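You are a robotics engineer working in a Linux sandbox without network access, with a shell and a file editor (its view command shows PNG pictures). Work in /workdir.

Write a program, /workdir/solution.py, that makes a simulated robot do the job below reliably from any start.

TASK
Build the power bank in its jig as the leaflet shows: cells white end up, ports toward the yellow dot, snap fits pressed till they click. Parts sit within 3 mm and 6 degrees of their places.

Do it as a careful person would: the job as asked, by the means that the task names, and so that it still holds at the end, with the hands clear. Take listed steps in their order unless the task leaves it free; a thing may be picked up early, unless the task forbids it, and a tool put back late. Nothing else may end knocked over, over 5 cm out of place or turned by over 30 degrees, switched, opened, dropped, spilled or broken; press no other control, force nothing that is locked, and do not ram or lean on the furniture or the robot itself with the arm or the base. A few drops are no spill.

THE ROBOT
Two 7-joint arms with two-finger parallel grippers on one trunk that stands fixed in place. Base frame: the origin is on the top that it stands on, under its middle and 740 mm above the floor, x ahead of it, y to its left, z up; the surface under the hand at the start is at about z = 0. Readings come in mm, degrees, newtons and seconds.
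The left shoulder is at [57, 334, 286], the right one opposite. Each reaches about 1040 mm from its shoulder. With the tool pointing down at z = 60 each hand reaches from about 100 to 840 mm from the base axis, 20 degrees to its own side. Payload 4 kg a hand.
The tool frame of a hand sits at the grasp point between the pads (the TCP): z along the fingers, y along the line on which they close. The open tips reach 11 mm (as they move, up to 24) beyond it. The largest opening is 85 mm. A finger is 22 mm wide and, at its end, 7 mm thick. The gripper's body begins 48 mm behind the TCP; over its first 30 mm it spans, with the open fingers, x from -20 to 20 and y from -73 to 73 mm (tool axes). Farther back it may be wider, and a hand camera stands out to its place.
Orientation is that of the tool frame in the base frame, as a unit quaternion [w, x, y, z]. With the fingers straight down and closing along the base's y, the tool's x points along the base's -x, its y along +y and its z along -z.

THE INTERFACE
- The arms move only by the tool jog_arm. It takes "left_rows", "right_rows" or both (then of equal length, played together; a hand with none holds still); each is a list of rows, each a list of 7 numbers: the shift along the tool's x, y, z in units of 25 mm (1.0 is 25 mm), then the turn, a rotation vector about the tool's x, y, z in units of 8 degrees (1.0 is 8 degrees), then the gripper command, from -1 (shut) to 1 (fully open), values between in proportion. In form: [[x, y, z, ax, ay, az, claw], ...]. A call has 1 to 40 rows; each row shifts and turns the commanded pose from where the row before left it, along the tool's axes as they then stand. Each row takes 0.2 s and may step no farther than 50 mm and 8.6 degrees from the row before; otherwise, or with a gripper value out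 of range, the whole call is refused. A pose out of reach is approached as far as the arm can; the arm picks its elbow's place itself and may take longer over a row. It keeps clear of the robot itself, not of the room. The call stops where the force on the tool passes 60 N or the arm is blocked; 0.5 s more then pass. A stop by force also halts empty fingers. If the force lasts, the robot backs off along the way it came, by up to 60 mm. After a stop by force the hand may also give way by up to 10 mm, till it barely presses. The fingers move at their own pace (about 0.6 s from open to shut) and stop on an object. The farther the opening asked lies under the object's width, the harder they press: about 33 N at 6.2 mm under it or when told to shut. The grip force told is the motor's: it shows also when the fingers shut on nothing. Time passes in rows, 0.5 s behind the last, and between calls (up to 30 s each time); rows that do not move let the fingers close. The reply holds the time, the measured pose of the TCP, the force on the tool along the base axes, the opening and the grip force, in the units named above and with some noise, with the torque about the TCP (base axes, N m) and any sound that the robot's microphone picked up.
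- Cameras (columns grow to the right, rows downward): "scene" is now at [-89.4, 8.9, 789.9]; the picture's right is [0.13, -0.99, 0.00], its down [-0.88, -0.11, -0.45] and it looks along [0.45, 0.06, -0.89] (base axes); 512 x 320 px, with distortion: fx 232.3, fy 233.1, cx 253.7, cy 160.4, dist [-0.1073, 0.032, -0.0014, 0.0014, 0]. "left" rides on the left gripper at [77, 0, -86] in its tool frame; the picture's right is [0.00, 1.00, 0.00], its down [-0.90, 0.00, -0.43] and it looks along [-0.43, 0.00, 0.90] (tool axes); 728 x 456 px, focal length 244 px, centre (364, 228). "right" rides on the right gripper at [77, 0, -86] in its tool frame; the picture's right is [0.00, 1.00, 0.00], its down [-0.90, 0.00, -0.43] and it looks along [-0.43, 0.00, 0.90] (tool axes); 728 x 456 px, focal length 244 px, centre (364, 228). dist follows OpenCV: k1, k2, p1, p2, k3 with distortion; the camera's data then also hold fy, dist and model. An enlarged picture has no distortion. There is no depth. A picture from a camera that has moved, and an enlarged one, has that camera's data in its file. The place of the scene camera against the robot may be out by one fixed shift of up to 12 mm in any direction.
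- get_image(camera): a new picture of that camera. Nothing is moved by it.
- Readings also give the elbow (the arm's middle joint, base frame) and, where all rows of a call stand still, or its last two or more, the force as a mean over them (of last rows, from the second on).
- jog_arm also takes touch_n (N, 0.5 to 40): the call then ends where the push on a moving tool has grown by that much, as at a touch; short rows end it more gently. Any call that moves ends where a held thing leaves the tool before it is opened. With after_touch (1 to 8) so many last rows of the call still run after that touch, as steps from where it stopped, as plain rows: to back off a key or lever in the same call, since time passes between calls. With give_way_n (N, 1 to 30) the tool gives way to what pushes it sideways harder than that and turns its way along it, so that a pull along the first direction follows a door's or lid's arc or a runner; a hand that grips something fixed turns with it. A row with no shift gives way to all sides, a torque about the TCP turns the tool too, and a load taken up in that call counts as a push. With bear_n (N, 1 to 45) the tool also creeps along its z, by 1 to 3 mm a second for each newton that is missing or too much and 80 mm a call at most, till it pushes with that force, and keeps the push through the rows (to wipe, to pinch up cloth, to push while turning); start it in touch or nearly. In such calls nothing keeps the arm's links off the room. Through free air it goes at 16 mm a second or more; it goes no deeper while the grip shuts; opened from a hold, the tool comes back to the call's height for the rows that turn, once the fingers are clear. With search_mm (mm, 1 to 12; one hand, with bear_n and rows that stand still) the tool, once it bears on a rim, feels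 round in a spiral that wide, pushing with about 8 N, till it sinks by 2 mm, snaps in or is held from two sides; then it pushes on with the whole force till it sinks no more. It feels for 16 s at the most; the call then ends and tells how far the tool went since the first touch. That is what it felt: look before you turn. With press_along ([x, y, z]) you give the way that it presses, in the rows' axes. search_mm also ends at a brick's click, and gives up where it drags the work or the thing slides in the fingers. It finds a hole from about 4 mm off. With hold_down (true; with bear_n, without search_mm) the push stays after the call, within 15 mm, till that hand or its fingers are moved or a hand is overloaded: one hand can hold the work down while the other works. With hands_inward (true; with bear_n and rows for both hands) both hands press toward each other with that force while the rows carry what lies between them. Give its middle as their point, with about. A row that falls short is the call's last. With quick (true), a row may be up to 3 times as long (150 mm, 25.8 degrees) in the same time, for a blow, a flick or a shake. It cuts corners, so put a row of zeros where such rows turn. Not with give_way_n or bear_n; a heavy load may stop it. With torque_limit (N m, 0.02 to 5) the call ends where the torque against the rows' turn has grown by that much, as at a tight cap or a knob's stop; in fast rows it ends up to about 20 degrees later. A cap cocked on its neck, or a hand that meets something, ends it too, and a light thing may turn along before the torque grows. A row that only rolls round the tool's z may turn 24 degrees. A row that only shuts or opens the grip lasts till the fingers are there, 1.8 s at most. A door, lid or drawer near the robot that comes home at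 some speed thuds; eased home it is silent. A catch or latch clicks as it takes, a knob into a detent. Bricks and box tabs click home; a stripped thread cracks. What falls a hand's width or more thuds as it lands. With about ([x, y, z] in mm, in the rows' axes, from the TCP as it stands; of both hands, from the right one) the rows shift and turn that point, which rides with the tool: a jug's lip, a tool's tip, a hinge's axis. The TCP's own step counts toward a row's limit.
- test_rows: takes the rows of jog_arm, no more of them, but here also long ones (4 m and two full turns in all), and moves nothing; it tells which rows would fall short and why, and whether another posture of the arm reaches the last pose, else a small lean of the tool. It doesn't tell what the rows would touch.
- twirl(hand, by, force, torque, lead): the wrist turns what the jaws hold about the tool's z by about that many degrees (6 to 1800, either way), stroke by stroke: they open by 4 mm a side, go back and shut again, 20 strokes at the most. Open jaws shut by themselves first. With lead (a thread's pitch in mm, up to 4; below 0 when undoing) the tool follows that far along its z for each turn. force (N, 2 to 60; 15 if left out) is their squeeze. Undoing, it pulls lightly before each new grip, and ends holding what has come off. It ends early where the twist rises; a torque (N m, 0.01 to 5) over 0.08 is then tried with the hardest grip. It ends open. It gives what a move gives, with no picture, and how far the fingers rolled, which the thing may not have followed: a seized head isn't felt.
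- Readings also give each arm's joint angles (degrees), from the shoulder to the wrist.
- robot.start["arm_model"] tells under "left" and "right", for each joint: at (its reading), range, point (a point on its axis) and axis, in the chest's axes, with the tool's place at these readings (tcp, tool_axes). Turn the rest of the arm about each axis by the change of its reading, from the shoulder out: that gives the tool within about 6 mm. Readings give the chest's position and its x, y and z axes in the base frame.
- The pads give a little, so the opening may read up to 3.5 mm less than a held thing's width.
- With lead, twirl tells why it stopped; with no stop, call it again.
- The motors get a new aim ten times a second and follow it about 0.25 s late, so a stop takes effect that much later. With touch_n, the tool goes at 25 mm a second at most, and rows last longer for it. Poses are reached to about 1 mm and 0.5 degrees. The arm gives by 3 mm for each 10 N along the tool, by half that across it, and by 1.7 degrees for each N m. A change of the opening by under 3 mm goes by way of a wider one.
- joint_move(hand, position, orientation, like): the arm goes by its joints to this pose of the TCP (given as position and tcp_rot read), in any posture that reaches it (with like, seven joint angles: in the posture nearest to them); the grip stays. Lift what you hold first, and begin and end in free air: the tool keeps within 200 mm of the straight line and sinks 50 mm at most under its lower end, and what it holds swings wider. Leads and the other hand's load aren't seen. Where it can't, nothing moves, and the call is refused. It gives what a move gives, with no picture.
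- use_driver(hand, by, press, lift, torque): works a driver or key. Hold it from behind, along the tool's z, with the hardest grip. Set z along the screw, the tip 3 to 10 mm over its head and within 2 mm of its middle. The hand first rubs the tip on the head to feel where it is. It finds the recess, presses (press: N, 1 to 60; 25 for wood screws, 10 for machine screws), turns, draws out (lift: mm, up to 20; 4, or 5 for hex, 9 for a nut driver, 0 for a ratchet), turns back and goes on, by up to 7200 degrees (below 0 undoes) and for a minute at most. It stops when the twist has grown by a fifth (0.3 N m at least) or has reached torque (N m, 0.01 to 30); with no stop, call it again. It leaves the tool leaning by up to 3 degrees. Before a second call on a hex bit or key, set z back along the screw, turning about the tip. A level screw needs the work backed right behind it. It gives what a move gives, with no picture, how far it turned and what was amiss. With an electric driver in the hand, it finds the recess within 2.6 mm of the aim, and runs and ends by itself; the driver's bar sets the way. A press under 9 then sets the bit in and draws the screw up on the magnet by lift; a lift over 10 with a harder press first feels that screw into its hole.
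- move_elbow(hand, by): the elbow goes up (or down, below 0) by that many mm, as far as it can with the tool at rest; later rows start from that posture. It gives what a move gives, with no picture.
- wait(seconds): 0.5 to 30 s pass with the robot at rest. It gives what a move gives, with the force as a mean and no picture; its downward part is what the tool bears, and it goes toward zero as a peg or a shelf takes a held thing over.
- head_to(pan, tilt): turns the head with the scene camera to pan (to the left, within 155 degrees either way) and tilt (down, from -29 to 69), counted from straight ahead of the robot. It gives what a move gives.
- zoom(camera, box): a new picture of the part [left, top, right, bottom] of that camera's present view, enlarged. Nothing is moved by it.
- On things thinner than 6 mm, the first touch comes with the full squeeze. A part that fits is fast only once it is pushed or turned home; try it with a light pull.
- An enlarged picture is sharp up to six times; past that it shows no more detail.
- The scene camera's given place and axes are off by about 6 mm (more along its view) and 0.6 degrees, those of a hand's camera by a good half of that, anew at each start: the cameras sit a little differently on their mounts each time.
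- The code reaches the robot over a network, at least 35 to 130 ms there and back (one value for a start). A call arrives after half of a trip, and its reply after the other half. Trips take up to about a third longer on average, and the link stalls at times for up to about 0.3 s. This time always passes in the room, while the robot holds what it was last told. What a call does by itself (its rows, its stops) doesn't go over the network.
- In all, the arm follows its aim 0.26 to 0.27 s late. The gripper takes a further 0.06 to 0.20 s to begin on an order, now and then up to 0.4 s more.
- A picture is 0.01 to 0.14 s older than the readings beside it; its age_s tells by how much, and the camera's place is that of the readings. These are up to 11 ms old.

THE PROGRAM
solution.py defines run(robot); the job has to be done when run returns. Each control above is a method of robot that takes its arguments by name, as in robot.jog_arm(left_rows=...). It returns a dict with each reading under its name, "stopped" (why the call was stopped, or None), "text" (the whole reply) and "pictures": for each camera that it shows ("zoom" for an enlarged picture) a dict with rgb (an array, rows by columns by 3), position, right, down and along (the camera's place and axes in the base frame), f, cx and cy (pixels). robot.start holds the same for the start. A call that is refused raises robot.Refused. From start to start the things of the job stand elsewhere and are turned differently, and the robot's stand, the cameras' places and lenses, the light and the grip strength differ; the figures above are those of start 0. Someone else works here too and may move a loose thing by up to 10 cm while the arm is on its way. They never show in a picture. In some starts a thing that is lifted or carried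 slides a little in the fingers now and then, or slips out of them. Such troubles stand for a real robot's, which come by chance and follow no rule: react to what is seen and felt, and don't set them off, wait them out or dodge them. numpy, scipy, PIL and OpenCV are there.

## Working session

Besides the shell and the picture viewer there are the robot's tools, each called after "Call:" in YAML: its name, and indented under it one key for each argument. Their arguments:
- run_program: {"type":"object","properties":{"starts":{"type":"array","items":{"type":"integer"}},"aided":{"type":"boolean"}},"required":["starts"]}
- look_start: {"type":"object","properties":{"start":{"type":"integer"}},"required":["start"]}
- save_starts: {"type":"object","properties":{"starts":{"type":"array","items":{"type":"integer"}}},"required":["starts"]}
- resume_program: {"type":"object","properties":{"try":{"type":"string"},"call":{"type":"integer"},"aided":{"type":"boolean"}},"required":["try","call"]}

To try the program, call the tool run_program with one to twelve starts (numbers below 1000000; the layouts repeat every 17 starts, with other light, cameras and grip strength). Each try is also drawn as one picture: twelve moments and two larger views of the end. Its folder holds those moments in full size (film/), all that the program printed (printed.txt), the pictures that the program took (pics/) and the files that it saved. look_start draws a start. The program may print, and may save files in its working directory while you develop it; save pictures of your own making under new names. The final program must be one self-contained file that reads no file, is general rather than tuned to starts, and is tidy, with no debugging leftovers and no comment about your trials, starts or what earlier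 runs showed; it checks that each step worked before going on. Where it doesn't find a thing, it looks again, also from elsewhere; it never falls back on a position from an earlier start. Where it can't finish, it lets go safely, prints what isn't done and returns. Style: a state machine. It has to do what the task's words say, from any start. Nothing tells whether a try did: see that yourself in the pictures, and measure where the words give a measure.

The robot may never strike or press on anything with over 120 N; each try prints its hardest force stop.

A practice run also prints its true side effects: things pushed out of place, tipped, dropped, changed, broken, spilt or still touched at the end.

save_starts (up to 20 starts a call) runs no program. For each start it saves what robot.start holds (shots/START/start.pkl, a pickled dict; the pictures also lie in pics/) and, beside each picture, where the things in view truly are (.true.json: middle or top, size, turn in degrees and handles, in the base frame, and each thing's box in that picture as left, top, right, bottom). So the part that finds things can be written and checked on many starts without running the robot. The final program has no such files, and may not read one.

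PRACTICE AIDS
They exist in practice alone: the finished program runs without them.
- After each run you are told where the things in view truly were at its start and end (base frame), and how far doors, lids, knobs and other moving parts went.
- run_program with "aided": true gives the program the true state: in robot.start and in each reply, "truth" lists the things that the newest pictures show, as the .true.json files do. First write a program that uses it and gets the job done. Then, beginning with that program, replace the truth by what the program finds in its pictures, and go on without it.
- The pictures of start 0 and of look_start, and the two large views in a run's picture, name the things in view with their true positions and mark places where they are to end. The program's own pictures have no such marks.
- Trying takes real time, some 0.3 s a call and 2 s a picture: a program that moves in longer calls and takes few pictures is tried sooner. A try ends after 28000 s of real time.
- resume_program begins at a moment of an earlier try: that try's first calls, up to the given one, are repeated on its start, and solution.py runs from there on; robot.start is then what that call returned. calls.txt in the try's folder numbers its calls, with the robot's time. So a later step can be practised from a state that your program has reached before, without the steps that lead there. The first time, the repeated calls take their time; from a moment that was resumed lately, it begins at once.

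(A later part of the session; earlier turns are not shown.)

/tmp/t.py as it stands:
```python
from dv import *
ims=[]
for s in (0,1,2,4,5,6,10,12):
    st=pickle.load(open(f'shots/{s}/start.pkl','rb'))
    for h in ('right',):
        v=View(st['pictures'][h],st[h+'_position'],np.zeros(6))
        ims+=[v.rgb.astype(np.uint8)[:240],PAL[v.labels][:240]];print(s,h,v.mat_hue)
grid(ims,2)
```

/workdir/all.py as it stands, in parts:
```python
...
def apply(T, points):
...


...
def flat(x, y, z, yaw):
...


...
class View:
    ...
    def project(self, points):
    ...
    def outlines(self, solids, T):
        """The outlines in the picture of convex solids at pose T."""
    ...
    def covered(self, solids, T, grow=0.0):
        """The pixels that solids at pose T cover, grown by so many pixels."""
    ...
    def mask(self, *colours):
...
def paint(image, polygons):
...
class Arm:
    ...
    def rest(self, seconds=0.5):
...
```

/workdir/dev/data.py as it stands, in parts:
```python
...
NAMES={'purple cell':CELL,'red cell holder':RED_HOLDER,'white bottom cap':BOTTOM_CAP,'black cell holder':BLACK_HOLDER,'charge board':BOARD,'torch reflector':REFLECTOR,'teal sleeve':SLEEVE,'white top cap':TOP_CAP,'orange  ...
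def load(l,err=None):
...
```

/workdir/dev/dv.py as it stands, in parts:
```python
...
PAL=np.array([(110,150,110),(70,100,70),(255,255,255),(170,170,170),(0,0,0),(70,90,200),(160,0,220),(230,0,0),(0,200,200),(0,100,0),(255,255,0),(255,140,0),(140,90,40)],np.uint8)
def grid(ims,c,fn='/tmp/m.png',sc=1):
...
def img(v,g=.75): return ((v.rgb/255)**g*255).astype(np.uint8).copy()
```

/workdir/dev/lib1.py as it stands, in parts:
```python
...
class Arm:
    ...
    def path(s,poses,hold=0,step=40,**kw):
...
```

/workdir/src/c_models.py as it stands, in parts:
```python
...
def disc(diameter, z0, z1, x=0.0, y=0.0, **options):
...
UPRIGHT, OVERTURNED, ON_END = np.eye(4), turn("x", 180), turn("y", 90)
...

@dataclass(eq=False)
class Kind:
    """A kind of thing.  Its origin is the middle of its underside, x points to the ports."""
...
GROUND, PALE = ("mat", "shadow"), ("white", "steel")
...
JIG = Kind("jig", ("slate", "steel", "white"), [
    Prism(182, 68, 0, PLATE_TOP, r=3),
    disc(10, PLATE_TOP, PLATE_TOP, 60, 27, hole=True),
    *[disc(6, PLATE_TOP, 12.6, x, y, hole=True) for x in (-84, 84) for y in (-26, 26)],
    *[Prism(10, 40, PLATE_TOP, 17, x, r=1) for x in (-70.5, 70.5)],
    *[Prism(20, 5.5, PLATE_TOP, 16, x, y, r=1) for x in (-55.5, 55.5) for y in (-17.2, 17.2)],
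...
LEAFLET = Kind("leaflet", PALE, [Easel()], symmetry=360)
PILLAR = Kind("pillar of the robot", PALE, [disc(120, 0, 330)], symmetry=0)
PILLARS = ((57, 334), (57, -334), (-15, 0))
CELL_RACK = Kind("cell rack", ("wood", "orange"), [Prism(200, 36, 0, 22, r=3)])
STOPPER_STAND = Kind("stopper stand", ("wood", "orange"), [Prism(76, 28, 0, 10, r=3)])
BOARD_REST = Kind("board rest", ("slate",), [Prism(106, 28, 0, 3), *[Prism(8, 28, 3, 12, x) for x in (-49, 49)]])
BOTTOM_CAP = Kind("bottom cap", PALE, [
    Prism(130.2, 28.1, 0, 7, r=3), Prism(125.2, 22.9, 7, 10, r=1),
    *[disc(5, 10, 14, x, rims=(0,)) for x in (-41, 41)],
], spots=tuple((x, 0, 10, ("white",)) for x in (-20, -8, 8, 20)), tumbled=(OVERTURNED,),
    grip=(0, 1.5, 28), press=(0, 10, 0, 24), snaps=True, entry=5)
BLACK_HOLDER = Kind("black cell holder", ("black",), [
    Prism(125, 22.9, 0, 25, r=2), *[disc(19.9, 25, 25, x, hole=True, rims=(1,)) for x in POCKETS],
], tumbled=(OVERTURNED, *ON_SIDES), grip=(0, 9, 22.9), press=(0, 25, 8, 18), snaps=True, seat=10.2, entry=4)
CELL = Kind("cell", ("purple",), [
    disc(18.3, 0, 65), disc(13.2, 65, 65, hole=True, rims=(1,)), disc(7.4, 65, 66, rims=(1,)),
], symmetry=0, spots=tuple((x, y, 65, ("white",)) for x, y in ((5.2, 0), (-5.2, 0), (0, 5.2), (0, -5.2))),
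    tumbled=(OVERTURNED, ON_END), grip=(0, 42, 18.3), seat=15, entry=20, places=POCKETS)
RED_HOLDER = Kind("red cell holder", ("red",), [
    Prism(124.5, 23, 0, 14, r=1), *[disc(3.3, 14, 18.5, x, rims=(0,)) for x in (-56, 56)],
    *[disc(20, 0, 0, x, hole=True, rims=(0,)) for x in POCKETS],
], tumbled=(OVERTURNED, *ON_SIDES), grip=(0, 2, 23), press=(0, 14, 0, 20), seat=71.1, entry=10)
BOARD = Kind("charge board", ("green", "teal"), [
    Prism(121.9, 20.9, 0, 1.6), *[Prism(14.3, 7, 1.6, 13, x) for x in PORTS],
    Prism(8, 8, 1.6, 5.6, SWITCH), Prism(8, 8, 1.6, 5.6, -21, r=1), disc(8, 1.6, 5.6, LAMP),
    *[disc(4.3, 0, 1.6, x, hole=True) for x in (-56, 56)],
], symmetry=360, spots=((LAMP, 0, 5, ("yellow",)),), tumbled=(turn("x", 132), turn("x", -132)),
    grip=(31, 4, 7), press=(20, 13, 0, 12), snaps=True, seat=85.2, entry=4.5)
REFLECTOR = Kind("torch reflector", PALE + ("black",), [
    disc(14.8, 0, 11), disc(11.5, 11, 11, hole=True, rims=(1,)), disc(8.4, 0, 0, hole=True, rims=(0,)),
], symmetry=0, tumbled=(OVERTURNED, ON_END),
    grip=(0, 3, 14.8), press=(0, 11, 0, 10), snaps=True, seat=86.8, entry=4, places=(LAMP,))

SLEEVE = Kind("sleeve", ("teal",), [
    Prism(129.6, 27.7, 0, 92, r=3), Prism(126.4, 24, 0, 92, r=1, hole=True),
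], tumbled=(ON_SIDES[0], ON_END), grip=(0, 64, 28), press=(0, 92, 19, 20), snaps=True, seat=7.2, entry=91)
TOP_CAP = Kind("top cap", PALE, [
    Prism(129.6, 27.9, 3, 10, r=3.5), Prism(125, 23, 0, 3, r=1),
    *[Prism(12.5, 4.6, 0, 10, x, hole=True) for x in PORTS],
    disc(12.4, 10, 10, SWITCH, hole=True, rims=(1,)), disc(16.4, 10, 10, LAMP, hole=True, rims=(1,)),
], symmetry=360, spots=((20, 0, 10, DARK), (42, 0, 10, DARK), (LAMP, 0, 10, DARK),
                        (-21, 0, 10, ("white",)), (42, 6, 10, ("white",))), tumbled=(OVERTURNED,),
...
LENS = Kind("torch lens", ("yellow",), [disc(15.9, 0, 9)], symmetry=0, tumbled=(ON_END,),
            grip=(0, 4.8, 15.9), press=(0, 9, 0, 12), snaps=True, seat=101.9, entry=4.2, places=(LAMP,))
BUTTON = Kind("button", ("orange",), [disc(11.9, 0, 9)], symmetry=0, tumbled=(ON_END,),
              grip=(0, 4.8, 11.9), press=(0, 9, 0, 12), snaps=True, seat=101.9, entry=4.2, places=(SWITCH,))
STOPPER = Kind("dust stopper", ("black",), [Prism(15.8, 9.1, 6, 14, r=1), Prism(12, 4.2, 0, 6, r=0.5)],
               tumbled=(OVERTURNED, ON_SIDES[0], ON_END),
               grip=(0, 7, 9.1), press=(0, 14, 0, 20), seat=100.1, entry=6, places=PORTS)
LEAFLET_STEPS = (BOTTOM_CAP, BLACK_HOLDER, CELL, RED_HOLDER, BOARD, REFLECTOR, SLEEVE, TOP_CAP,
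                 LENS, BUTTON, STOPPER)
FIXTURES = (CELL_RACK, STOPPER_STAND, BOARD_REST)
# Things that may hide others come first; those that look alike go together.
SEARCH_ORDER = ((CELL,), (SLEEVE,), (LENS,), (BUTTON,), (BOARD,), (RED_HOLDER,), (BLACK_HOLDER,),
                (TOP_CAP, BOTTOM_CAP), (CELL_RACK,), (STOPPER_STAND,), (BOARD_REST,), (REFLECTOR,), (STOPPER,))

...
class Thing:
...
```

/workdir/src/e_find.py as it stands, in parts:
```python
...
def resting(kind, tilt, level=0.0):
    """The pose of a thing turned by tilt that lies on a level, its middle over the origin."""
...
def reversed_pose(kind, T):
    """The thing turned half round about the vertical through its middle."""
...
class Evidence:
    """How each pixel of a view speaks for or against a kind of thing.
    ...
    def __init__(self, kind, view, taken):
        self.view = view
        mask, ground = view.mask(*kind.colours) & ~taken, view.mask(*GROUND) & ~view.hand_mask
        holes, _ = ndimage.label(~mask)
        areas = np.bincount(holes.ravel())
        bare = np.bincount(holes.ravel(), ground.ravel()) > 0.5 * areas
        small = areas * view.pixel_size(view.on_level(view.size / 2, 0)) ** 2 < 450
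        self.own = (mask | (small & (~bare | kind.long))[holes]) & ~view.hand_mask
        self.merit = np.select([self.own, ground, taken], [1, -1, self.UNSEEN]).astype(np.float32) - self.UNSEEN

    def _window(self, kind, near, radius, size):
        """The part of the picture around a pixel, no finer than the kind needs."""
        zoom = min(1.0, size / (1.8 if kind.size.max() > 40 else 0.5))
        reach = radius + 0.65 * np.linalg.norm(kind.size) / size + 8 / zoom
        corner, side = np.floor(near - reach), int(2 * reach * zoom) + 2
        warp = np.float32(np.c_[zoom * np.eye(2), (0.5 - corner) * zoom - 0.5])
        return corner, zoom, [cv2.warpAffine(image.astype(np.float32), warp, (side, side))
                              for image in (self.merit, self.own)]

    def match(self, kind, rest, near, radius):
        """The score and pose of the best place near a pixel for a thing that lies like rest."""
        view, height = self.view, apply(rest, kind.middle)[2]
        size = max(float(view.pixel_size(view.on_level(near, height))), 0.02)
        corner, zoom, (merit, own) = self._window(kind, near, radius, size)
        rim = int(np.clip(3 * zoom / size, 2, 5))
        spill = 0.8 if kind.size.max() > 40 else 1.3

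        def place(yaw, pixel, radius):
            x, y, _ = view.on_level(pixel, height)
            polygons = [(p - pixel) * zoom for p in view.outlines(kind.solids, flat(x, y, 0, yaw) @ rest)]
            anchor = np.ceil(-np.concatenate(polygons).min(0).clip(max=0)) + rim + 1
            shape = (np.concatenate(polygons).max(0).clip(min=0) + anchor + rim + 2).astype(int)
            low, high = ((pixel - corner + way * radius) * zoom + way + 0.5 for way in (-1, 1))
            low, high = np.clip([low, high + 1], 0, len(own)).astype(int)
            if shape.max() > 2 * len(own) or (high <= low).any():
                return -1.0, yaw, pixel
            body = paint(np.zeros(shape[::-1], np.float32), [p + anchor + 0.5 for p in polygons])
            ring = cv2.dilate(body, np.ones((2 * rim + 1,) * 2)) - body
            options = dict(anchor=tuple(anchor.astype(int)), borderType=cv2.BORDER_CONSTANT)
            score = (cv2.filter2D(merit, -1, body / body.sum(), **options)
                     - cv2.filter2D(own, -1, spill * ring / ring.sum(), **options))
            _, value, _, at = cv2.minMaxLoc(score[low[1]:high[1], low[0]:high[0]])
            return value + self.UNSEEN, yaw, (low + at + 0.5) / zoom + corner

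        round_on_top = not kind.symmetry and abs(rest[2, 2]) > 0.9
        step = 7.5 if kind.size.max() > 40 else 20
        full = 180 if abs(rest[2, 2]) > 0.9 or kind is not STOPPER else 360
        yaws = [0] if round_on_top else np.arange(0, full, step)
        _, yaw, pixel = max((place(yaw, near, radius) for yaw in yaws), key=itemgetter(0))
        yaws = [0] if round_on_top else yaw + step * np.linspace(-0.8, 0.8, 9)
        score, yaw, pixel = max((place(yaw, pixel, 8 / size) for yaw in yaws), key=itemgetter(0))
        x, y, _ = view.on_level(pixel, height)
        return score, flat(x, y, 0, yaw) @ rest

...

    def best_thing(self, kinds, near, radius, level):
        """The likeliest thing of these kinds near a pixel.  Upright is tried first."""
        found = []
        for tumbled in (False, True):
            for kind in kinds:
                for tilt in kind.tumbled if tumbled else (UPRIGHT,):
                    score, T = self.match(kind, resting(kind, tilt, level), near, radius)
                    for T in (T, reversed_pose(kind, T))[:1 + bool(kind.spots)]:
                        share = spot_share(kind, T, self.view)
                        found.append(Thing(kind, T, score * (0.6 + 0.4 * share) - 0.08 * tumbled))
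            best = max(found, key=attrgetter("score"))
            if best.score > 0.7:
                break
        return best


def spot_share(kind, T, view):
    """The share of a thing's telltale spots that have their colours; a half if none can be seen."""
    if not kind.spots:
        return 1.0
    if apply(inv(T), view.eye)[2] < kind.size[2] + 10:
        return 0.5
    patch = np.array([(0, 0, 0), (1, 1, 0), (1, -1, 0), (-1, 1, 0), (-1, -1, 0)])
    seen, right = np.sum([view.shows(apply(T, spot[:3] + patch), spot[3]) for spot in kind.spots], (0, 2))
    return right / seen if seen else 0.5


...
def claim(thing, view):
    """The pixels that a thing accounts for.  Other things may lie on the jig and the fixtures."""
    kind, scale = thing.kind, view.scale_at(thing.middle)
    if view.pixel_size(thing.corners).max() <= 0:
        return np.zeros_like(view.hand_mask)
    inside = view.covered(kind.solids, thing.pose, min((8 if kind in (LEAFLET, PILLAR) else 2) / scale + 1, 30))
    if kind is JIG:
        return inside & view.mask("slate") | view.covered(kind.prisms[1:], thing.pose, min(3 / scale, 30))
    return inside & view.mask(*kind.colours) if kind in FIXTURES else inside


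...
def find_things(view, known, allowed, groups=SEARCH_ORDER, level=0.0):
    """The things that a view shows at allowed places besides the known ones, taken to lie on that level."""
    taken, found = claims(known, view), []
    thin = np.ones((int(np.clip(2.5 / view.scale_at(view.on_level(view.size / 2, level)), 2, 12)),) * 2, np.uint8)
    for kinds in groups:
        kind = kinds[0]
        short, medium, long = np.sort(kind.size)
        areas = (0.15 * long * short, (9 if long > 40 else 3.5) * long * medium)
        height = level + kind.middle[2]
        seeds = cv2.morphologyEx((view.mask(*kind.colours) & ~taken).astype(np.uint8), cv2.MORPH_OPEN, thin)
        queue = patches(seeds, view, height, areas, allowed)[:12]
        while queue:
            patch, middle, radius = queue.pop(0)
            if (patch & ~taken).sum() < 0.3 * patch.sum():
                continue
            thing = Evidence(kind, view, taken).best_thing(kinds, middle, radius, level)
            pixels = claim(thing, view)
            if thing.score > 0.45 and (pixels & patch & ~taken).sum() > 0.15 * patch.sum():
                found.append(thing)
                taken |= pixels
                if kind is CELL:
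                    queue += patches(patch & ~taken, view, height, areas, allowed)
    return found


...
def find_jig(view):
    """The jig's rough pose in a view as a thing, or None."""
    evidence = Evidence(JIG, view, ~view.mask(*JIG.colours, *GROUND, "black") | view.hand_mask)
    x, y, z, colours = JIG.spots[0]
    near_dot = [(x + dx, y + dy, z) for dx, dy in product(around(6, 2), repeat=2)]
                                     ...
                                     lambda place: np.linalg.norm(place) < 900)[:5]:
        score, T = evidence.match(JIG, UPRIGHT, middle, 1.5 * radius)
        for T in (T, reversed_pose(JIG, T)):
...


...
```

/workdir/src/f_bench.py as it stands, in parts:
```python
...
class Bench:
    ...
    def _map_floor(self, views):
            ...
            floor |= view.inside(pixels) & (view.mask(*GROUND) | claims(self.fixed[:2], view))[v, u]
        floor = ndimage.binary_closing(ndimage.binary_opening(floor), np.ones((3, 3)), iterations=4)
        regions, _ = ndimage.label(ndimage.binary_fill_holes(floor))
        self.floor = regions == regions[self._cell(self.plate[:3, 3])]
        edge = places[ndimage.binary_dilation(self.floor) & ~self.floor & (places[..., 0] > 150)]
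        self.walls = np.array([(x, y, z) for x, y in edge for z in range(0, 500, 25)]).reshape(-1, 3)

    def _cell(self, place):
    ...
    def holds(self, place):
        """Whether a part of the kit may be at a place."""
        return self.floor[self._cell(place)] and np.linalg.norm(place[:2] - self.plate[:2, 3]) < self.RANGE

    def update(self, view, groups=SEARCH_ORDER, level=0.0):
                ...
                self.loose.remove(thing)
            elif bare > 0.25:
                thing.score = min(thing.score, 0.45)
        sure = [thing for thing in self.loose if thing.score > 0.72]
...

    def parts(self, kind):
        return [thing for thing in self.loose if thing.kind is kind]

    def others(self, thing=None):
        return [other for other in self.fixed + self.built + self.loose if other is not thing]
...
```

```bash
cd /workdir && cat > dev/ed.py <<'E'
def sub(f,a,b,n=1):
    f='/workdir/src/'+f if '/' not in f else f
    s=open(f).read();assert s.count(a)>=1,(f,a);assert n is None or s.count(a)==n,(f,a,s.count(a));open(f,'w').write(s.replace(a,b))
E
python3 - <<'E'
import sys;sys.path.insert(0,'dev')
from ed import sub
f='e_find.py'
sub(f,'zoom = min(1.0, size / (1.8 if kind.size.max() > 40 else 0.5))','zoom = min(2.0, size / (1.6 if kind.size.max() > 40 else 0.55))')
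sub(f,'''            body = paint(np.zeros(shape[::-1], np.float32), [p + anchor + 0.5 for p in polygons])
            ring = cv2.dilate(body, np.ones((2 * rim + 1,) * 2)) - body
''','''            fine = paint(np.zeros(4 * shape[::-1], np.uint8), [4 * (p + anchor + 0.5) for p in polygons])
            body = cv2.resize(fine.astype(np.float32), tuple(shape), interpolation=cv2.INTER_AREA)
            ring = cv2.dilate(body, np.ones((2 * rim + 1,) * 2)) - cv2.dilate(body, np.ones((3, 3)))
''')
sub(f,'rim = int(np.clip(3 * zoom / size, 2, 5))','rim = int(np.clip(4 * zoom / size, 3, 6))')
sub(f,'''        full = 180 if abs(rest[2, 2]) > 0.9 or kind is not STOPPER else 360
        yaws = [0] if round_on_top else np.arange(0, full, step)
''','''        yaws = [0] if round_on_top else np.arange(0, 360 if kind is STOPPER else 180, step)
''')
f='c_models.py'
sub(f,'(BOARD_REST,), (REFLECTOR,), (STOPPER,))','(BOARD_REST,), (STOPPER,), (REFLECTOR,))')
sub(f,'''], symmetry=0, tumbled=(OVERTURNED, ON_END),
    grip=(0, 3, 14.8)''','''], symmetry=0, spots=tuple((x, y, 11, PALE) for x, y in ((6, 0), (-6, 0), (0, 6), (0, -6))),
    tumbled=(OVERTURNED, ON_END), grip=(0, 3, 14.8)''')
f='f_bench.py'
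sub(f,'''        return self.floor[self._cell(place)] and np.linalg.norm(place[:2] - self.plate[:2, 3]) < self.RANGE''','''        near = np.linalg.norm(place[:2] - self.plate[:2, 3]) < self.RANGE
        return near and place[0] > 0 and self.floor[self._cell(place)]''')
E
python3 dev/t.py
```

```text
== 0 leaflet [158.   6.] -1.0 0.8 time 16.4 [('rack', 0.73), ('tand', 0.91), ('rest', 0.86)]
   weak cell [460.0, 239.0, 37.0] 0 score 0.54 dist 2.7 dyaw 111 True
   weak torch reflector [441.0, 110.0, 6.0] 0 score 0.52 dist 3.1 dyaw 4 True
   weak dust stopper [383.0, -251.0, 7.0] 0 score 0.45 dist 0.5 dyaw -3 True
   extra [('flector', [84, 244], 0.47, ''), ('stopper', [249, -234], 0.45, ''), ('stopper', [481, -119], 0.52, 'T'), ('stopper', [376, 92], 0.48, ''), ('stopper', [268, -217], 0.45, '')]
== 1 leaflet [115.   2.] 0.5 0.77 time 15.6 [('rack', 0.74), ('tand', 0.85), ('rest', 0.85)]
   weak cell [460.0, 272.0, 37.0] 0 score 0.72 dist 7.2 dyaw 164 True
   weak cell [460.0, 206.0, 37.0] 0 score 0.47 dist 7.9 dyaw 58 True
   weak dust stopper [329.0, 9.0, 7.0] 0 score 0.76 dist 1.8 dyaw -4 False
   weak dust stopper [303.0, -230.0, 7.0] 0 score 0.45 dist 1.2 dyaw -9 True
   extra [('flector', [749, 374], 0.69, ''), ('stopper', [249, -235], 0.45, '')]
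== 2 leaflet [158.  -4.] 1.5 0.8 time 17.6 [('rack', 0.86), ('tand', 0.86), ('rest', 0.69)]
   weak cell [410.0, 289.0, 37.0] 0 score 0.60 dist 4.2 dyaw 111 True
   weak button [165.0, -35.0, 5.0] 0 score 0.74 dist 1.9 dyaw -82 False
   weak dust stopper [208.0, -109.0, 10.0] 0 score 0.67 dist 0.3 dyaw -1 False
   weak dust stopper [382.0, 13.0, 5.0] 90 score 0.75 dist 0.7 dyaw 4 False
   weak torch reflector [68.0, -88.0, 6.0] 0 score 0.62 dist 2.9 dyaw 32 False
   extra [('tom cap', [754, 431], 0.66, ''), ('stopper', [204, -185], 0.45, ''), ('tom cap', [760, -268], 0.66, ''), ('stopper', [327, 141], 0.47, '')]
== 3 leaflet [160.   0.] 0.5 0.79 time 21.1 [('rack', 0.73), ('tand', 0.88), ('rest', 0.78)]
   weak cell [460.0, 404.0, 37.0] 0 score 0.80 dist 4.2 dyaw -143 True
   weak cell [460.0, 372.0, 37.0] 0 score 0.54 dist 8.7 dyaw 164 True
   weak cell [109.0, 162.0, 33.0] 0 score 0.75 dist 4.4 dyaw -98 True
   MISS {'name': 'dust stopper', 'centre': [456.0, -2.0, 7.0], 'size': [16.0, 9.0, 14.0], 'yaw': -83.0, 'tilt': 0, 'foot_top_z': [0.0, 14.0]}
   extra [('stopper', [468, 57], 0.45, ''), ('stopper', [371, 71], 0.49, ''), ('stopper', [252, -135], 0.45, ''), ('stopper', [375, 26], 0.68, 'T'), ('stopper', [267, -39], 0.45, '')]
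== 4 leaflet [160.  -2.] 0.0 0.8 time 23.4 [('rack', 0.95), ('tand', 0.73), ('rest', 0.86)]
   weak cell [339.0, 166.0, 33.0] 0 score 0.74 dist 4.0 dyaw -57 True
   weak torch reflector [422.0, -396.0, 6.0] 0 score 0.71 dist 4.3 dyaw 103 True
   weak button [418.0, -357.0, 5.0] 0 score 0.69 dist 1.8 dyaw 89 False
   weak dust stopper [561.0, -310.0, 7.0] 0 score 0.45 dist 3.7 dyaw 9 True
   extra [('stopper', [266, -332], 0.45, ''), ('stopper', [416, -470], 0.6, 'T'), ('ch lens', [323, -251], 0.5, 'T'), ('stopper', [371, -15], 0.49, '')]
== 5 leaflet [160.   0.] 0.5 0.79 time 26.8 [('rack', 0.88), ('tand', 0.9), ('rest', 0.86)]
   MISS {'name': 'charge board', 'centre': [108.0, 52.0, 7.0], 'size': [122.0, 21.0, 13.0], 'yaw': 79.0, 'tilt': 0, 'foot_top_z': [0.0, 13.0]}
   weak button [236.0, -73.0, 5.0] 0 score 0.67 dist 1.6 dyaw 91 False
   MISS {'name': 'dust stopper', 'centre': [494.0, 40.0, 7.0], 'size': [16.0, 9.0, 14.0], 'yaw': 178.0, 'tilt': 0, 'foot_top_z': [0.0, 14.0]}
   extra [('stopper', [264, -233], 0.45, ''), ('flector', [103, 24], 0.57, '')]
== 6 leaflet [160.   0.] 0.0 0.79 time 20.3 [('rack', 0.95), ('tand', 0.91), ('rest', 0.86)]
   weak torch reflector [170.0, -67.0, 6.0] 0 score 0.66 dist 1.4 dyaw 29 False
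   extra [('stopper', [265, -335], 0.45, ''), ('stopper', [430, -438], 0.59, ''), ('stopper', [376, -8], 0.49, '')]
== 7 leaflet [150.  16.] -0.5 0.79 time 15.9 [('rack', 0.88), ('tand', 0.89), ('rest', 0.66)]
   weak dust stopper [368.0, -248.0, 7.0] 0 score 0.47 dist 2.2 dyaw 17 False
   MISS {'name': 'torch reflector', 'centre': [107.0, -270.0, 6.0], 'size': [15.0, 15.0, 11.0], 'yaw': -128.0, 'tilt': 0, 'foot_top_z': [0.0, 11.0]}
   weak dust stopper [203.0, -164.0, 7.0] 0 score 0.45 dist 0.6 dyaw -6 True
   extra [('sleeve', [503, -143], 0.47, ''), ('ch lens', [277, -287], 0.54, 'T')]
== 8 leaflet [132. -20.] -2.0 0.76 time 22.7 [('rack', 0.88), ('tand', 0.85), ('rest', 0.85)]
   weak cell [390.0, 246.0, 33.0] 0 score 0.79 dist 4.2 dyaw -78 True
   weak cell [262.0, 82.0, 33.0] 0 score 0.56 dist 1.8 dyaw 153 True
   weak charge board [172.0, -253.0, 7.0] 0 score 0.96 dist 4.2 dyaw -0 True
   weak button [419.0, -225.0, 5.0] 0 score 0.71 dist 1.8 dyaw -94 False
   weak dust stopper [300.0, -346.0, 7.0] 0 score 0.45 dist 2.2 dyaw -2 True
   extra [('stopper', [410, -93], 0.45, ''), ('stopper', [251, -281], 0.45, ''), ('stopper', [249, -77], 0.62, 'T'), ('stopper', [145, 22], 0.45, '')]
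== 9 leaflet [153. -24.] -1.0 0.76 time 18.2 [('rack', 0.86), ('tand', 0.88), ('rest', 0.86)]
   weak cell [323.0, 362.0, 33.0] 0 score 0.59 dist 1.5 dyaw 118 True
   MISS {'name': 'dust stopper', 'centre': [461.0, 24.0, 7.0], 'size': [16.0, 9.0, 14.0], 'yaw': -137.0, 'tilt': 0, 'foot_top_z': [0.0, 14.0]}
   weak button [146.0, -19.0, 5.0] 0 score 0.70 dist 1.5 dyaw -172 False
   extra [('stopper', [264, -33], 0.45, ''), ('flector', [751, -122], 0.5, '')]
== 10 leaflet [155.  54.] -1.0 0.79 time 17.7 [('rack', 0.93), ('tand', 0.88), ('rest', 0.88)]
   weak dust stopper [209.0, -190.0, 7.0] 0 score 0.59 dist 0.4 dyaw 9 True
   extra [('stopper', [330, -194], 0.77, 'T'), ('stopper', [263, -434], 0.45, ''), ('stopper', [385, -106], 0.46, '')]
== 11 leaflet [158.   2.] -1.0 0.79 time 18.7 [('rack', 0.86), ('tand', 0.87), ('rest', 0.86)]
   weak cell [510.0, 28.0, 33.0] 0 score 0.55 dist 2.1 dyaw -78 True
   weak dust stopper [316.0, -393.0, 7.0] 0 score 0.45 dist 6.0 dyaw 89 True
   extra [('stopper', [265, -433], 0.45, ''), ('stopper', [272, -450], 0.45, '')]
== 13 leaflet [160.   0.] 0.0 0.79 time 16.2 [('rack', 0.87), ('tand', 0.85), ('rest', 0.87)]
   weak torch reflector [502.0, -136.0, 6.0] 0 score 0.72 dist 2.3 dyaw 67 False
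   extra [('ch lens', [395, -263], 0.45, 'T'), ('stopper', [264, -134], 0.45, ''), ('stopper', [308, 61], 0.71, 'T'), ('stopper', [403, 199], 0.47, ''), ('stopper', [372, 190], 0.46, '')]
== 14 leaflet [145.   0.] -2.0 0.79 time 10.9 [('rack', 0.89), ('tand', 0.85), ('rest', 0.84)]
   weak button [188.0, -477.0, 5.0] 0 score 0.74 dist 0.8 dyaw -139 False
   MISS {'name': 'dust stopper', 'centre': [474.0, -286.0, 7.0], 'size': [16.0, 9.0, 14.0], 'yaw': 116.0, 'tilt': 0, 'foot_top_z': [0.0, 14.0]}
   extra [('stopper', [173, -35], 0.6, 'T'), ('stopper', [251, -385], 0.45, '')]
== 15 leaflet [160.  -2.] -0.5 0.79 time 22.5 [('rack', 0.95), ('tand', 0.85), ('rest', 0.86)]
   weak cell [654.0, 289.0, 33.0] 0 score 0.57 dist 2.0 dyaw -30 True
   MISS {'name': 'dust stopper', 'centre': [416.0, -168.0, 7.0], 'size': [16.0, 9.0, 14.0], 'yaw': -142.0, 'tilt': 0, 'foot_top_z': [0.0, 14.0]}
   weak dust stopper [405.0, 161.0, 7.0] 0 score 0.58 dist 0.4 dyaw 2 True
   extra [('stopper', [251, -234], 0.45, ''), ('ch lens', [418, -85], 0.46, 'T')]
== 16 leaflet [153.  20.] 0.0 0.78 time 20.0 [('rack', 0.87), ('tand', 0.88), ('rest', 0.84)]
   weak top cap [375.0, -391.0, 5.0] 0 score 0.57 dist 1.1 dyaw 0 True
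   weak dust stopper [202.0, -55.0, 7.0] 0 score 0.45 dist 2.0 dyaw 4 False
   weak button [98.0, -186.0, 5.0] 0 score 0.65 dist 1.9 dyaw 167 False
   extra [('stopper', [351, 13], 0.51, ''), ('stopper', [350, 104], 0.47, ''), ('flector', [749, 376], 0.68, ''), ('ch lens', [313, -412], 0.49, 'T'), ('stopper', [249, -235], 0.45, '')]
```

```bash
cd /workdir && cat > dev/u.py <<'E'
from data import *
ims=[]
for l,name in [(3,'dust stopper'),(5,'dust stopper'),(9,'dust stopper'),(14,'dust stopper'),(15,'dust stopper'),(2,'orange button'),(14,'orange button'),(7,'torch reflector'),(0,'torch reflector'),(13,'torch reflector'),(4,'yellow torch lens')]:
    D,TR=load(l);V=[d['v'] for d in D if d['tag']=='survey']
    t=[t for t in TR if t['name']==name][-1 if l in(3,) else 0]
    c=np.array(t['centre'],float);k=NAMES[name]
    v=min(V,key=lambda v:np.linalg.norm((v.project(c)-v.size/2)/v.size))
    T=flat(*c[:2],0,t['yaw']);u,w=v.project(c).astype(int);r=20
    box=(slice(max(w-r,0),w+r),slice(max(u-r,0),u+r))
    for im in (img(v),PAL[v.labels]):
        im=cv2.resize(im[box],None,fx=6,fy=6,interpolation=cv2.INTER_NEAREST)
        for p in v.outlines(k.solids,T): cv2.polylines(im,[((p-(box[1].start,box[0].start))*6).round().astype(np.int32)],True,(255,0,0),1)
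        ims.append(im)
grid(ims,6)
E
python3 dev/u.py
```

```text
(no output)
```

View /tmp/m.png

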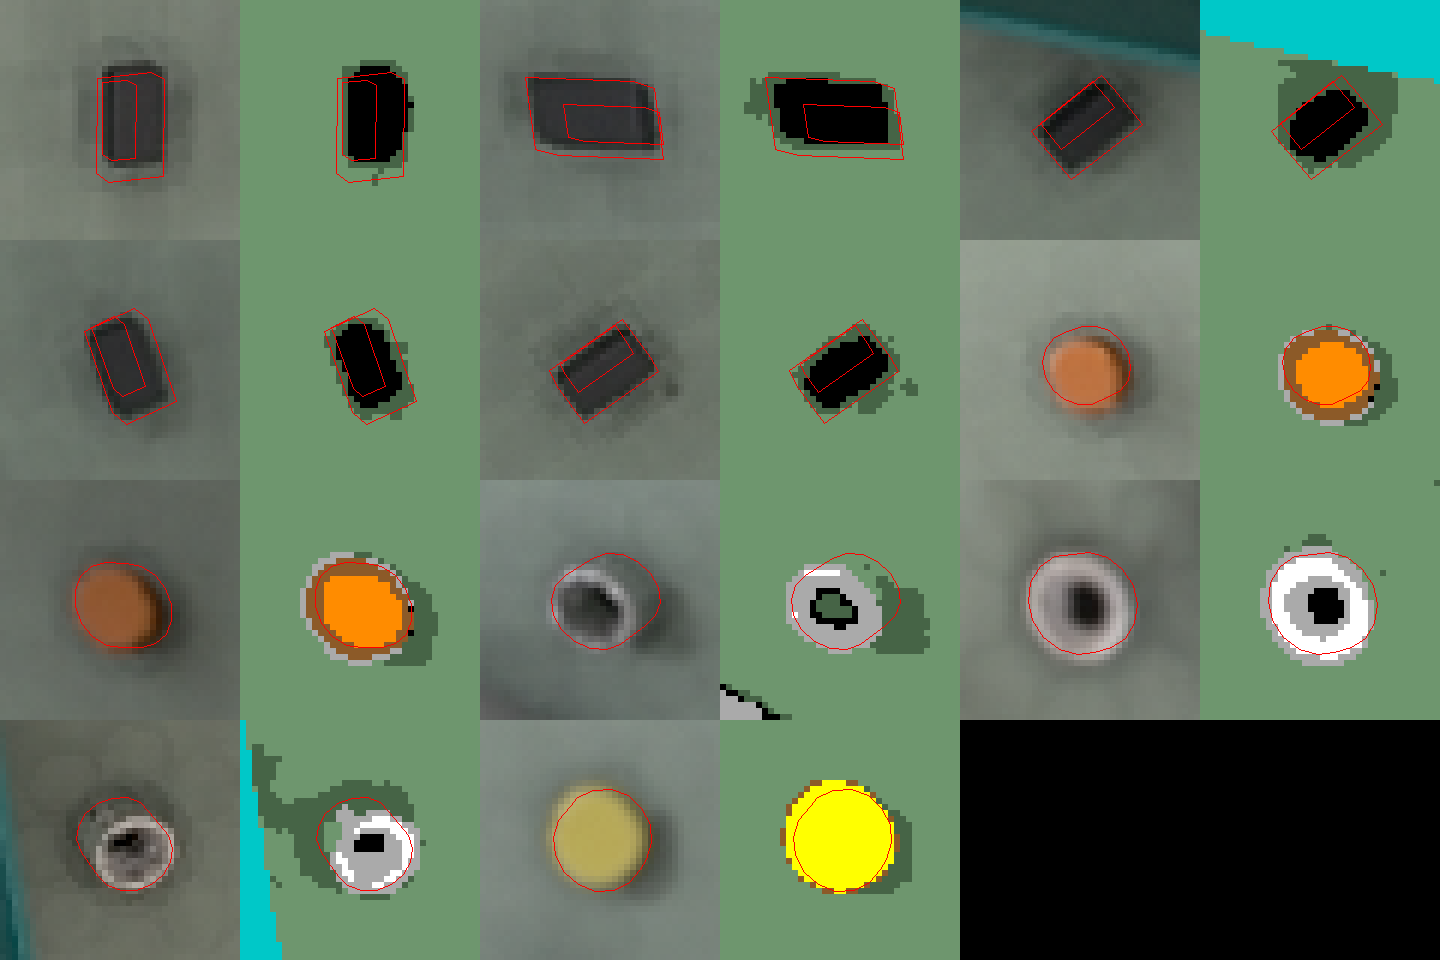

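```bash
cd /workdir && python3 - <<'E'
import sys;sys.path.insert(0,'dev')
from ed import sub
f='e_find.py'
sub(f,'''        self.merit = np.select([self.own, ground, taken], [1, -1, self.UNSEEN]).astype(np.float32) - self.UNSEEN
''','''        blurred_rim = (cv2.dilate(self.own.astype(np.uint8), np.ones((3, 3))) > 0) & ~view.mask("mat")
        merit = np.select([self.own, blurred_rim, ground, taken], [1, 0.7, -1, self.UNSEEN])
        self.merit = merit.astype(np.float32) - self.UNSEEN
''')
sub(f,'''if thing.score > 0.45 and (''','''if thing.score > 0.5 and (''')
sub(f,'''            if best.score > 0.7:''','''            if best.score > 0.68:''')
sub(f,'''    return inside & view.mask(*kind.colours) if kind in FIXTURES else inside
''','''    if kind in FIXTURES:
        return inside & (cv2.dilate(view.mask(*kind.colours).astype(np.uint8), np.ones((5, 5))) > 0)
    return inside
''')
sub(f,'''        return inside & view.mask("slate") | view.covered(kind.prisms[1:], thing.pose, min(3 / scale, 30))''','''        return inside & view.mask("slate") | view.covered(kind.prisms[1:], thing.pose, min(5 / scale, 40))''')
f='f_bench.py'
sub(f,'''            elif bare > 0.25:
                thing.score = min(thing.score, 0.45)''','''            elif bare > 0.35:
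                thing.score = min(thing.score, 0.55)''')
sub(f,'''        floor = ndimage.binary_closing(ndimage.binary_opening(floor), np.ones((3, 3)), iterations=4)''','''        floor = ndimage.binary_opening(floor, np.ones((3, 3)))
        floor = ndimage.binary_closing(floor, np.ones((3, 3)), iterations=4)''')
sub(f,'''        return near and place[0] > 0 and self.floor[self._cell(place)]''','''        return near and place[0] > 0 and self.inner_floor[self._cell(place)]''')
sub(f,'''        self.floor = regions == regions[self._cell(self.plate[:3, 3])]
        edge = places[ndimage.binary_dilation(self.floor) & ~self.floor & (places[..., 0] > 150)]
''','''        floor = regions == regions[self._cell(self.plate[:3, 3])]
        self.inner_floor = ndimage.binary_erosion(floor, iterations=2)
        edge = places[ndimage.binary_dilation(floor) & ~floor & (places[..., 0] > 150)]
''')
E
python3 dev/t.py
```

```text
== 0 leaflet [158.   6.] -1.0 0.8 time 17.1 [('rack', 0.76), ('tand', 0.93), ('rest', 0.88)]
   extra [('flector', [84, 244], 0.5, ''), ('stopper', [411, 99], 0.51, ''), ('ch lens', [216, -266], 0.52, 'T'), ('stopper', [252, -235], 0.54, ''), ('stopper', [483, -119], 0.79, '')]
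== 1 leaflet [115.   2.] 0.5 0.77 time 17.5 [('rack', 0.77), ('tand', 0.91), ('rest', 0.87)]
   weak cell [460.0, 272.0, 37.0] 0 score 0.74 dist 5.4 dyaw 164 True
   MISS {'name': 'purple cell', 'centre': [460.0, 206.0, 37.0], 'size': [18.0, 18.0, 66.0], 'yaw': 122.0, 'tilt': 0, 'foot_top_z': [4.0, 70.0]}
   weak dust stopper [303.0, -230.0, 7.0] 0 score 0.58 dist 0.6 dyaw -1 True
   extra [('ch lens', [265, 11], 0.51, 'T'), ('stopper', [412, 32], 0.5, ''), ('stopper', [254, -235], 0.55, '')]
== 2 leaflet [158.  -4.] 1.5 0.8 time 15.0 [('rack', 0.89), ('tand', 0.92), ('rest', 0.75)]
   weak cell [410.0, 289.0, 37.0] 0 score 0.65 dist 4.2 dyaw 111 True
   extra [('stopper', [361, 151], 0.51, ''), ('stopper', [214, -186], 0.53, ''), ('stopper', [205, -86], 0.52, '')]
== 3 leaflet [160.   0.] 0.5 0.79 time 16.6 [('rack', 0.77), ('tand', 0.92), ('rest', 0.8)]
   weak cell [460.0, 404.0, 37.0] 0 score 0.84 dist 4.2 dyaw -143 True
   weak cell [460.0, 372.0, 37.0] 0 score 0.58 dist 4.2 dyaw 164 True
   weak cell [109.0, 162.0, 33.0] 0 score 0.80 dist 4.4 dyaw -98 True
   extra [('stopper', [250, -136], 0.54, ''), ('stopper', [375, 25], 0.78, '')]
== 4 leaflet [160.  -2.] 0.0 0.8 time 19.5 [('rack', 0.97), ('tand', 0.76), ('rest', 0.88)]
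   weak torch reflector [422.0, -396.0, 6.0] 0 score 0.71 dist 4.3 dyaw 103 True
   weak dust stopper [561.0, -310.0, 7.0] 0 score 0.58 dist 3.5 dyaw 5 True
   extra [('stopper', [409, -117], 0.51, ''), ('stopper', [258, -332], 0.52, ''), ('stopper', [416, -470], 0.82, ''), ('ch lens', [323, -250], 0.65, 'T'), ('stopper', [413, -130], 0.51, '')]
== 5 leaflet [160.   0.] 0.5 0.79 time 23.7 [('rack', 0.91), ('tand', 0.92), ('rest', 0.88)]
   MISS {'name': 'charge board', 'centre': [108.0, 52.0, 7.0], 'size': [122.0, 21.0, 13.0], 'yaw': 79.0, 'tilt': 0, 'foot_top_z': [0.0, 13.0]}
   extra [('stopper', [263, -234], 0.55, ''), ('stopper', [208, -137], 0.65, ''), ('stopper', [412, 92], 0.5, ''), ('flector', [103, 24], 0.67, '')]
== 6 leaflet [160.   0.] 0.0 0.79 time 14.7 [('rack', 0.98), ('tand', 0.94), ('rest', 0.88)]
   weak cell [279.0, 33.0, 33.0] 0 score 0.60 dist 1.3 dyaw 22 True
   extra [('ch lens', [382, -472], 0.57, 'T'), ('stopper', [266, -335], 0.55, ''), ('stopper', [431, -438], 0.8, ''), ('stopper', [402, -160], 0.51, '')]
== 7 leaflet [150.  16.] -0.5 0.79 time 14.8 [('rack', 0.91), ('tand', 0.92), ('rest', 0.7)]
   MISS {'name': 'torch reflector', 'centre': [107.0, -270.0, 6.0], 'size': [15.0, 15.0, 11.0], 'yaw': -128.0, 'tilt': 0, 'foot_top_z': [0.0, 11.0]}
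   extra [('stopper', [412, -22], 0.51, ''), ('ch lens', [278, -287], 0.59, 'T'), ('stopper', [414, -35], 0.55, '')]
== 8 leaflet [132. -20.] -2.0 0.76 time 18.6 [('rack', 0.91), ('tand', 0.91), ('rest', 0.87)]
   weak cell [390.0, 246.0, 33.0] 0 score 0.84 dist 4.2 dyaw -78 True
   weak charge board [172.0, -253.0, 7.0] 0 score 0.96 dist 4.2 dyaw -0 True
   MISS {'name': 'torch reflector', 'centre': [327.0, 86.0, 6.0], 'size': [15.0, 15.0, 11.0], 'yaw': 171.0, 'tilt': 0, 'foot_top_z': [0.0, 11.0]}
   weak dust stopper [300.0, -346.0, 7.0] 0 score 0.55 dist 1.8 dyaw -2 True
   extra [('stopper', [411, -93], 0.59, ''), ('stopper', [329, 84], 0.65, 'T'), ('stopper', [256, -282], 0.55, ''), ('stopper', [170, -260], 0.51, ''), ('ch lens', [146, -278], 0.55, 'T'), ('stopper', [251, -77], 0.8, '')]
== 9 leaflet [153. -24.] -1.0 0.76 time 15.5 [('rack', 0.9), ('tand', 0.92), ('rest', 0.87)]
   extra [('ch lens', [296, -138], 0.55, 'T'), ('stopper', [264, -33], 0.55, ''), ('stopper', [349, 275], 0.53, ''), ('stopper', [348, 212], 0.55, ''), ('stopper', [349, 254], 0.54, ''), ('stopper', [349, 193], 0.53, '')]
== 10 leaflet [155.  54.] -1.0 0.79 time 14.4 [('rack', 0.97), ('tand', 0.93), ('rest', 0.9)]
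   extra [('stopper', [329, -193], 0.73, ''), ('stopper', [249, -435], 0.52, ''), ('ch lens', [352, -392], 0.58, 'T'), ('stopper', [348, -195], 0.53, '')]
== 11 leaflet [158.   2.] -1.0 0.79 time 14.4 [('rack', 0.9), ('tand', 0.91), ('rest', 0.88)]
   weak cell [510.0, 28.0, 33.0] 0 score 0.60 dist 0.6 dyaw -78 True
   extra [('stopper', [264, -433], 0.55, ''), ('stopper', [270, -450], 0.78, ''), ('stopper', [401, -259], 0.5, '')]
== 13 leaflet [160.   0.] 0.0 0.79 time 15.0 [('rack', 0.9), ('tand', 0.9), ('rest', 0.89)]
   extra [('stopper', [348, 132], 0.51, ''), ('ch lens', [393, -263], 0.57, 'T'), ('stopper', [264, -134], 0.52, ''), ('stopper', [309, 60], 0.82, '')]
== 14 leaflet [145.   0.] -2.0 0.79 time 13.4 [('rack', 0.91), ('tand', 0.86), ('rest', 0.87)]
   extra [('stopper', [173, -35], 0.68, 'T'), ('stopper', [252, -385], 0.55, ''), ('ch lens', [332, -403], 0.6, 'T')]
== 15 leaflet [160.  -2.] -0.5 0.79 time 18.6 [('rack', 0.97), ('tand', 0.91), ('rest', 0.89)]
   extra [('stopper', [348, 33], 0.51, ''), ('stopper', [348, 64], 0.51, ''), ('stopper', [250, -235], 0.55, ''), ('ch lens', [416, -83], 0.59, 'T'), ('stopper', [415, 88], 0.63, ''), ('stopper', [412, 110], 0.52, '')]
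== 16 leaflet [153.  20.] 0.0 0.78 time 16.6 [('rack', 0.89), ('tand', 0.91), ('rest', 0.87)]
   weak top cap [375.0, -391.0, 5.0] 0 score 0.59 dist 1.1 dyaw 0 True
   extra [('stopper', [350, 14], 0.58, ''), ('ch lens', [314, -410], 0.62, 'T'), ('stopper', [250, -236], 0.55, '')]
```

```bash
cd /workdir && python3 - <<'E'
import sys;sys.path.insert(0,'dev')
from ed import sub
f='e_find.py'
s=open('src/e_find.py').read()
a=s.index('    def best_thing(');b=s.index('def spot_share')
s=s[:a].rstrip()+'''


def best_thing(kinds, view, taken, near, radius, level):
    """The likeliest thing of these kinds near a pixel.  Upright is tried first."""
    evidence, found = {kind: Evidence(kind, view, taken) for kind in kinds}, []
    for tumbled in (False, True):
        for kind in kinds:
            for tilt in kind.tumbled if tumbled else (UPRIGHT,):
                score, T = evidence[kind].match(resting(kind, tilt, level), near, radius)
                for T in (T, reversed_pose(kind, T))[:1 + bool(kind.spots)]:
                    found.append(Thing(kind, T, score * (0.6 + 0.4 * spot_share(kind, T, view)) - 0.08 * tumbled))
        best = max(found, key=attrgetter("score"))
        if best.score > 0.68:
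            break
    return best


'''+s[b:]
open('src/e_find.py','w').write(s)
sub(f,'        self.view = view\n','        self.kind, self.view = kind, view\n')
sub(f,'''    def _window(self, kind, near, radius, size):
        """The part of the picture around a pixel, no finer than the kind needs."""
''','''    def _window(self, near, radius, size):
        """The part of the picture around a pixel, no finer than the kind needs."""
        kind = self.kind
''')
sub(f,'def match(self, kind, rest, near, radius):','def match(self, rest, near, radius):')
sub(f,'''        view, height = self.view, apply(rest, kind.middle)[2]
''','''        kind, view, height = self.kind, self.view, apply(rest, self.kind.middle)[2]
''')
sub(f,'self._window(kind, near, radius, size)','self._window(near, radius, size)')
sub(f,'evidence.match(JIG, UPRIGHT,','evidence.match(UPRIGHT,')
sub(f,'Evidence(kind, view, taken).best_thing(kinds, middle, radius, level)','best_thing(kinds, view, taken, middle, radius, level)')
sub(f,'(8 if kind in (LEAFLET, PILLAR) else 2)','(8 if kind is LEAFLET else 2)')
sub(f,'''                if kind is CELL:''','''                if kind in (CELL, REFLECTOR):''')
f='c_models.py'
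sub(f,'disc(120, 0, 330)','disc(110, 0, 330)')
s=open('src/c_models.py').read()
a=s.index('SEARCH_ORDER = ');b=s.index('@dataclass(eq=False)\nclass Thing')
s=s[:a]+'''SEARCH_ORDER = ((CELL,), (SLEEVE,), (BOARD,), (RED_HOLDER,), (BLACK_HOLDER,), (TOP_CAP, BOTTOM_CAP),
                (CELL_RACK,), (STOPPER_STAND,), (BOARD_REST,), (LENS,), (BUTTON,), (REFLECTOR, STOPPER))


'''+s[b:]
open('src/c_models.py','w').write(s)
f='f_bench.py'
sub(f,'min(thing.score, 0.55)','min(thing.score, 0.7)')
sub(f,'''
    def parts(self, kind):
        return [thing for thing in self.loose if thing.kind is kind]
''','''        for kind in LEAFLET_STEPS + FIXTURES:
            missing = len(kind.places) - sum(thing.kind is kind for thing in self.built)
            surplus = [thing for thing in self.parts(kind)[missing:] if thing.score < 0.7]
            self.loose = [thing for thing in self.loose if thing not in surplus]

    def parts(self, kind):
        """The loose things of a kind, the surest first."""
        return sorted((thing for thing in self.loose if thing.kind is kind), key=attrgetter("score"), reverse=True)
''')
E
python3 dev/t.py
```

```text
== 0 leaflet [158.   6.] -1.0 0.8 time 20.8 [('rack', 0.76), ('tand', 0.93), ('rest', 0.88)]
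   extra [('stopper', [483, -119], 0.79, '')]
== 1 leaflet [115.   2.] 0.5 0.77 time 19.3 [('rack', 0.77), ('tand', 0.91), ('rest', 0.87)]
   weak cell [460.0, 272.0, 37.0] 0 score 0.74 dist 5.4 dyaw 164 True
   MISS {'name': 'purple cell', 'centre': [460.0, 206.0, 37.0], 'size': [18.0, 18.0, 66.0], 'yaw': 122.0, 'tilt': 0, 'foot_top_z': [4.0, 70.0]}
   extra []
== 2 leaflet [158.  -4.] 1.5 0.8 time 15.7 [('rack', 0.89), ('tand', 0.92), ('rest', 0.75)]
   weak cell [410.0, 289.0, 37.0] 0 score 0.65 dist 4.2 dyaw 111 True
   extra []
== 3 leaflet [160.   0.] 0.5 0.79 time 14.5 [('rack', 0.77), ('tand', 0.92), ('rest', 0.8)]
   weak cell [460.0, 404.0, 37.0] 0 score 0.84 dist 4.2 dyaw -143 True
   weak cell [460.0, 372.0, 37.0] 0 score 0.58 dist 4.2 dyaw 164 True
   weak cell [109.0, 162.0, 33.0] 0 score 0.80 dist 4.4 dyaw -98 True
   extra [('stopper', [375, 25], 0.78, '')]
== 4 leaflet [160.  -2.] 0.0 0.8 time 18.6 [('rack', 0.97), ('tand', 0.76), ('rest', 0.88)]
   weak torch reflector [422.0, -396.0, 6.0] 0 score 0.71 dist 4.3 dyaw 103 True
   extra [('stopper', [416, -470], 0.82, '')]
== 5 leaflet [160.   0.] 0.5 0.79 time 19.3 [('rack', 0.91), ('tand', 0.92), ('rest', 0.88)]
   MISS {'name': 'charge board', 'centre': [108.0, 52.0, 7.0], 'size': [122.0, 21.0, 13.0], 'yaw': 79.0, 'tilt': 0, 'foot_top_z': [0.0, 13.0]}
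   extra [('stopper', [208, -137], 0.65, '')]
== 6 leaflet [160.   0.] 0.0 0.79 time 14.8 [('rack', 0.98), ('tand', 0.94), ('rest', 0.88)]
   weak cell [279.0, 33.0, 33.0] 0 score 0.60 dist 1.3 dyaw 22 True
   extra [('stopper', [431, -438], 0.8, '')]
== 7 leaflet [150.  16.] -0.5 0.79 time 19.7 [('rack', 0.91), ('tand', 0.92), ('rest', 0.7)]
   MISS {'name': 'torch reflector', 'centre': [107.0, -270.0, 6.0], 'size': [15.0, 15.0, 11.0], 'yaw': -128.0, 'tilt': 0, 'foot_top_z': [0.0, 11.0]}
   extra []
== 8 leaflet [132. -20.] -2.0 0.76 time 29.2 [('rack', 0.91), ('tand', 0.91), ('rest', 0.87)]
   weak cell [390.0, 246.0, 33.0] 0 score 0.84 dist 4.2 dyaw -78 True
   weak charge board [172.0, -253.0, 7.0] 0 score 0.96 dist 4.2 dyaw -0 True
   extra [('stopper', [251, -77], 0.8, '')]
== 9 leaflet [153. -24.] -1.0 0.76 time 19.4 [('rack', 0.9), ('tand', 0.92), ('rest', 0.87)]
   extra []
== 10 leaflet [155.  54.] -1.0 0.79 time 14.8 [('rack', 0.97), ('tand', 0.93), ('rest', 0.9)]
   extra [('stopper', [329, -193], 0.73, '')]
== 11 leaflet [158.   2.] -1.0 0.79 time 15.4 [('rack', 0.9), ('tand', 0.91), ('rest', 0.88)]
   weak cell [510.0, 28.0, 33.0] 0 score 0.60 dist 0.6 dyaw -78 True
   extra [('stopper', [270, -450], 0.78, '')]
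== 13 leaflet [160.   0.] 0.0 0.79 time 15.8 [('rack', 0.9), ('tand', 0.9), ('rest', 0.89)]
   extra [('stopper', [309, 60], 0.82, '')]
== 14 leaflet [145.   0.] -2.0 0.79 time 12.9 [('rack', 0.91), ('tand', 0.87), ('rest', 0.87)]
   extra [('stopper', [173, -35], 0.68, 'T')]
== 15 leaflet [160.  -2.] -0.5 0.79 time 24.2 [('rack', 0.97), ('tand', 0.91), ('rest', 0.89)]
   weak charge board [447.0, -59.0, 17.0] 0 score 0.96 dist 4.1 dyaw 0 True
   extra []
== 16 leaflet [153.  20.] 0.0 0.78 time 19.9 [('rack', 0.89), ('tand', 0.91), ('rest', 0.87)]
   weak top cap [375.0, -391.0, 5.0] 0 score 0.60 dist 1.0 dyaw 0 True
   extra []
```

```bash
cd /workdir && python3 dev/t.py 1 7 >/dev/null; python3 -c "
import cv2,numpy as np
m=cv2.imread('/tmp/m.png');h=456;w=728
cv2.imwrite('/tmp/m.png',np.vstack([m[:h],m[3*h:4*h]]))"
```

```text
(no output)
```

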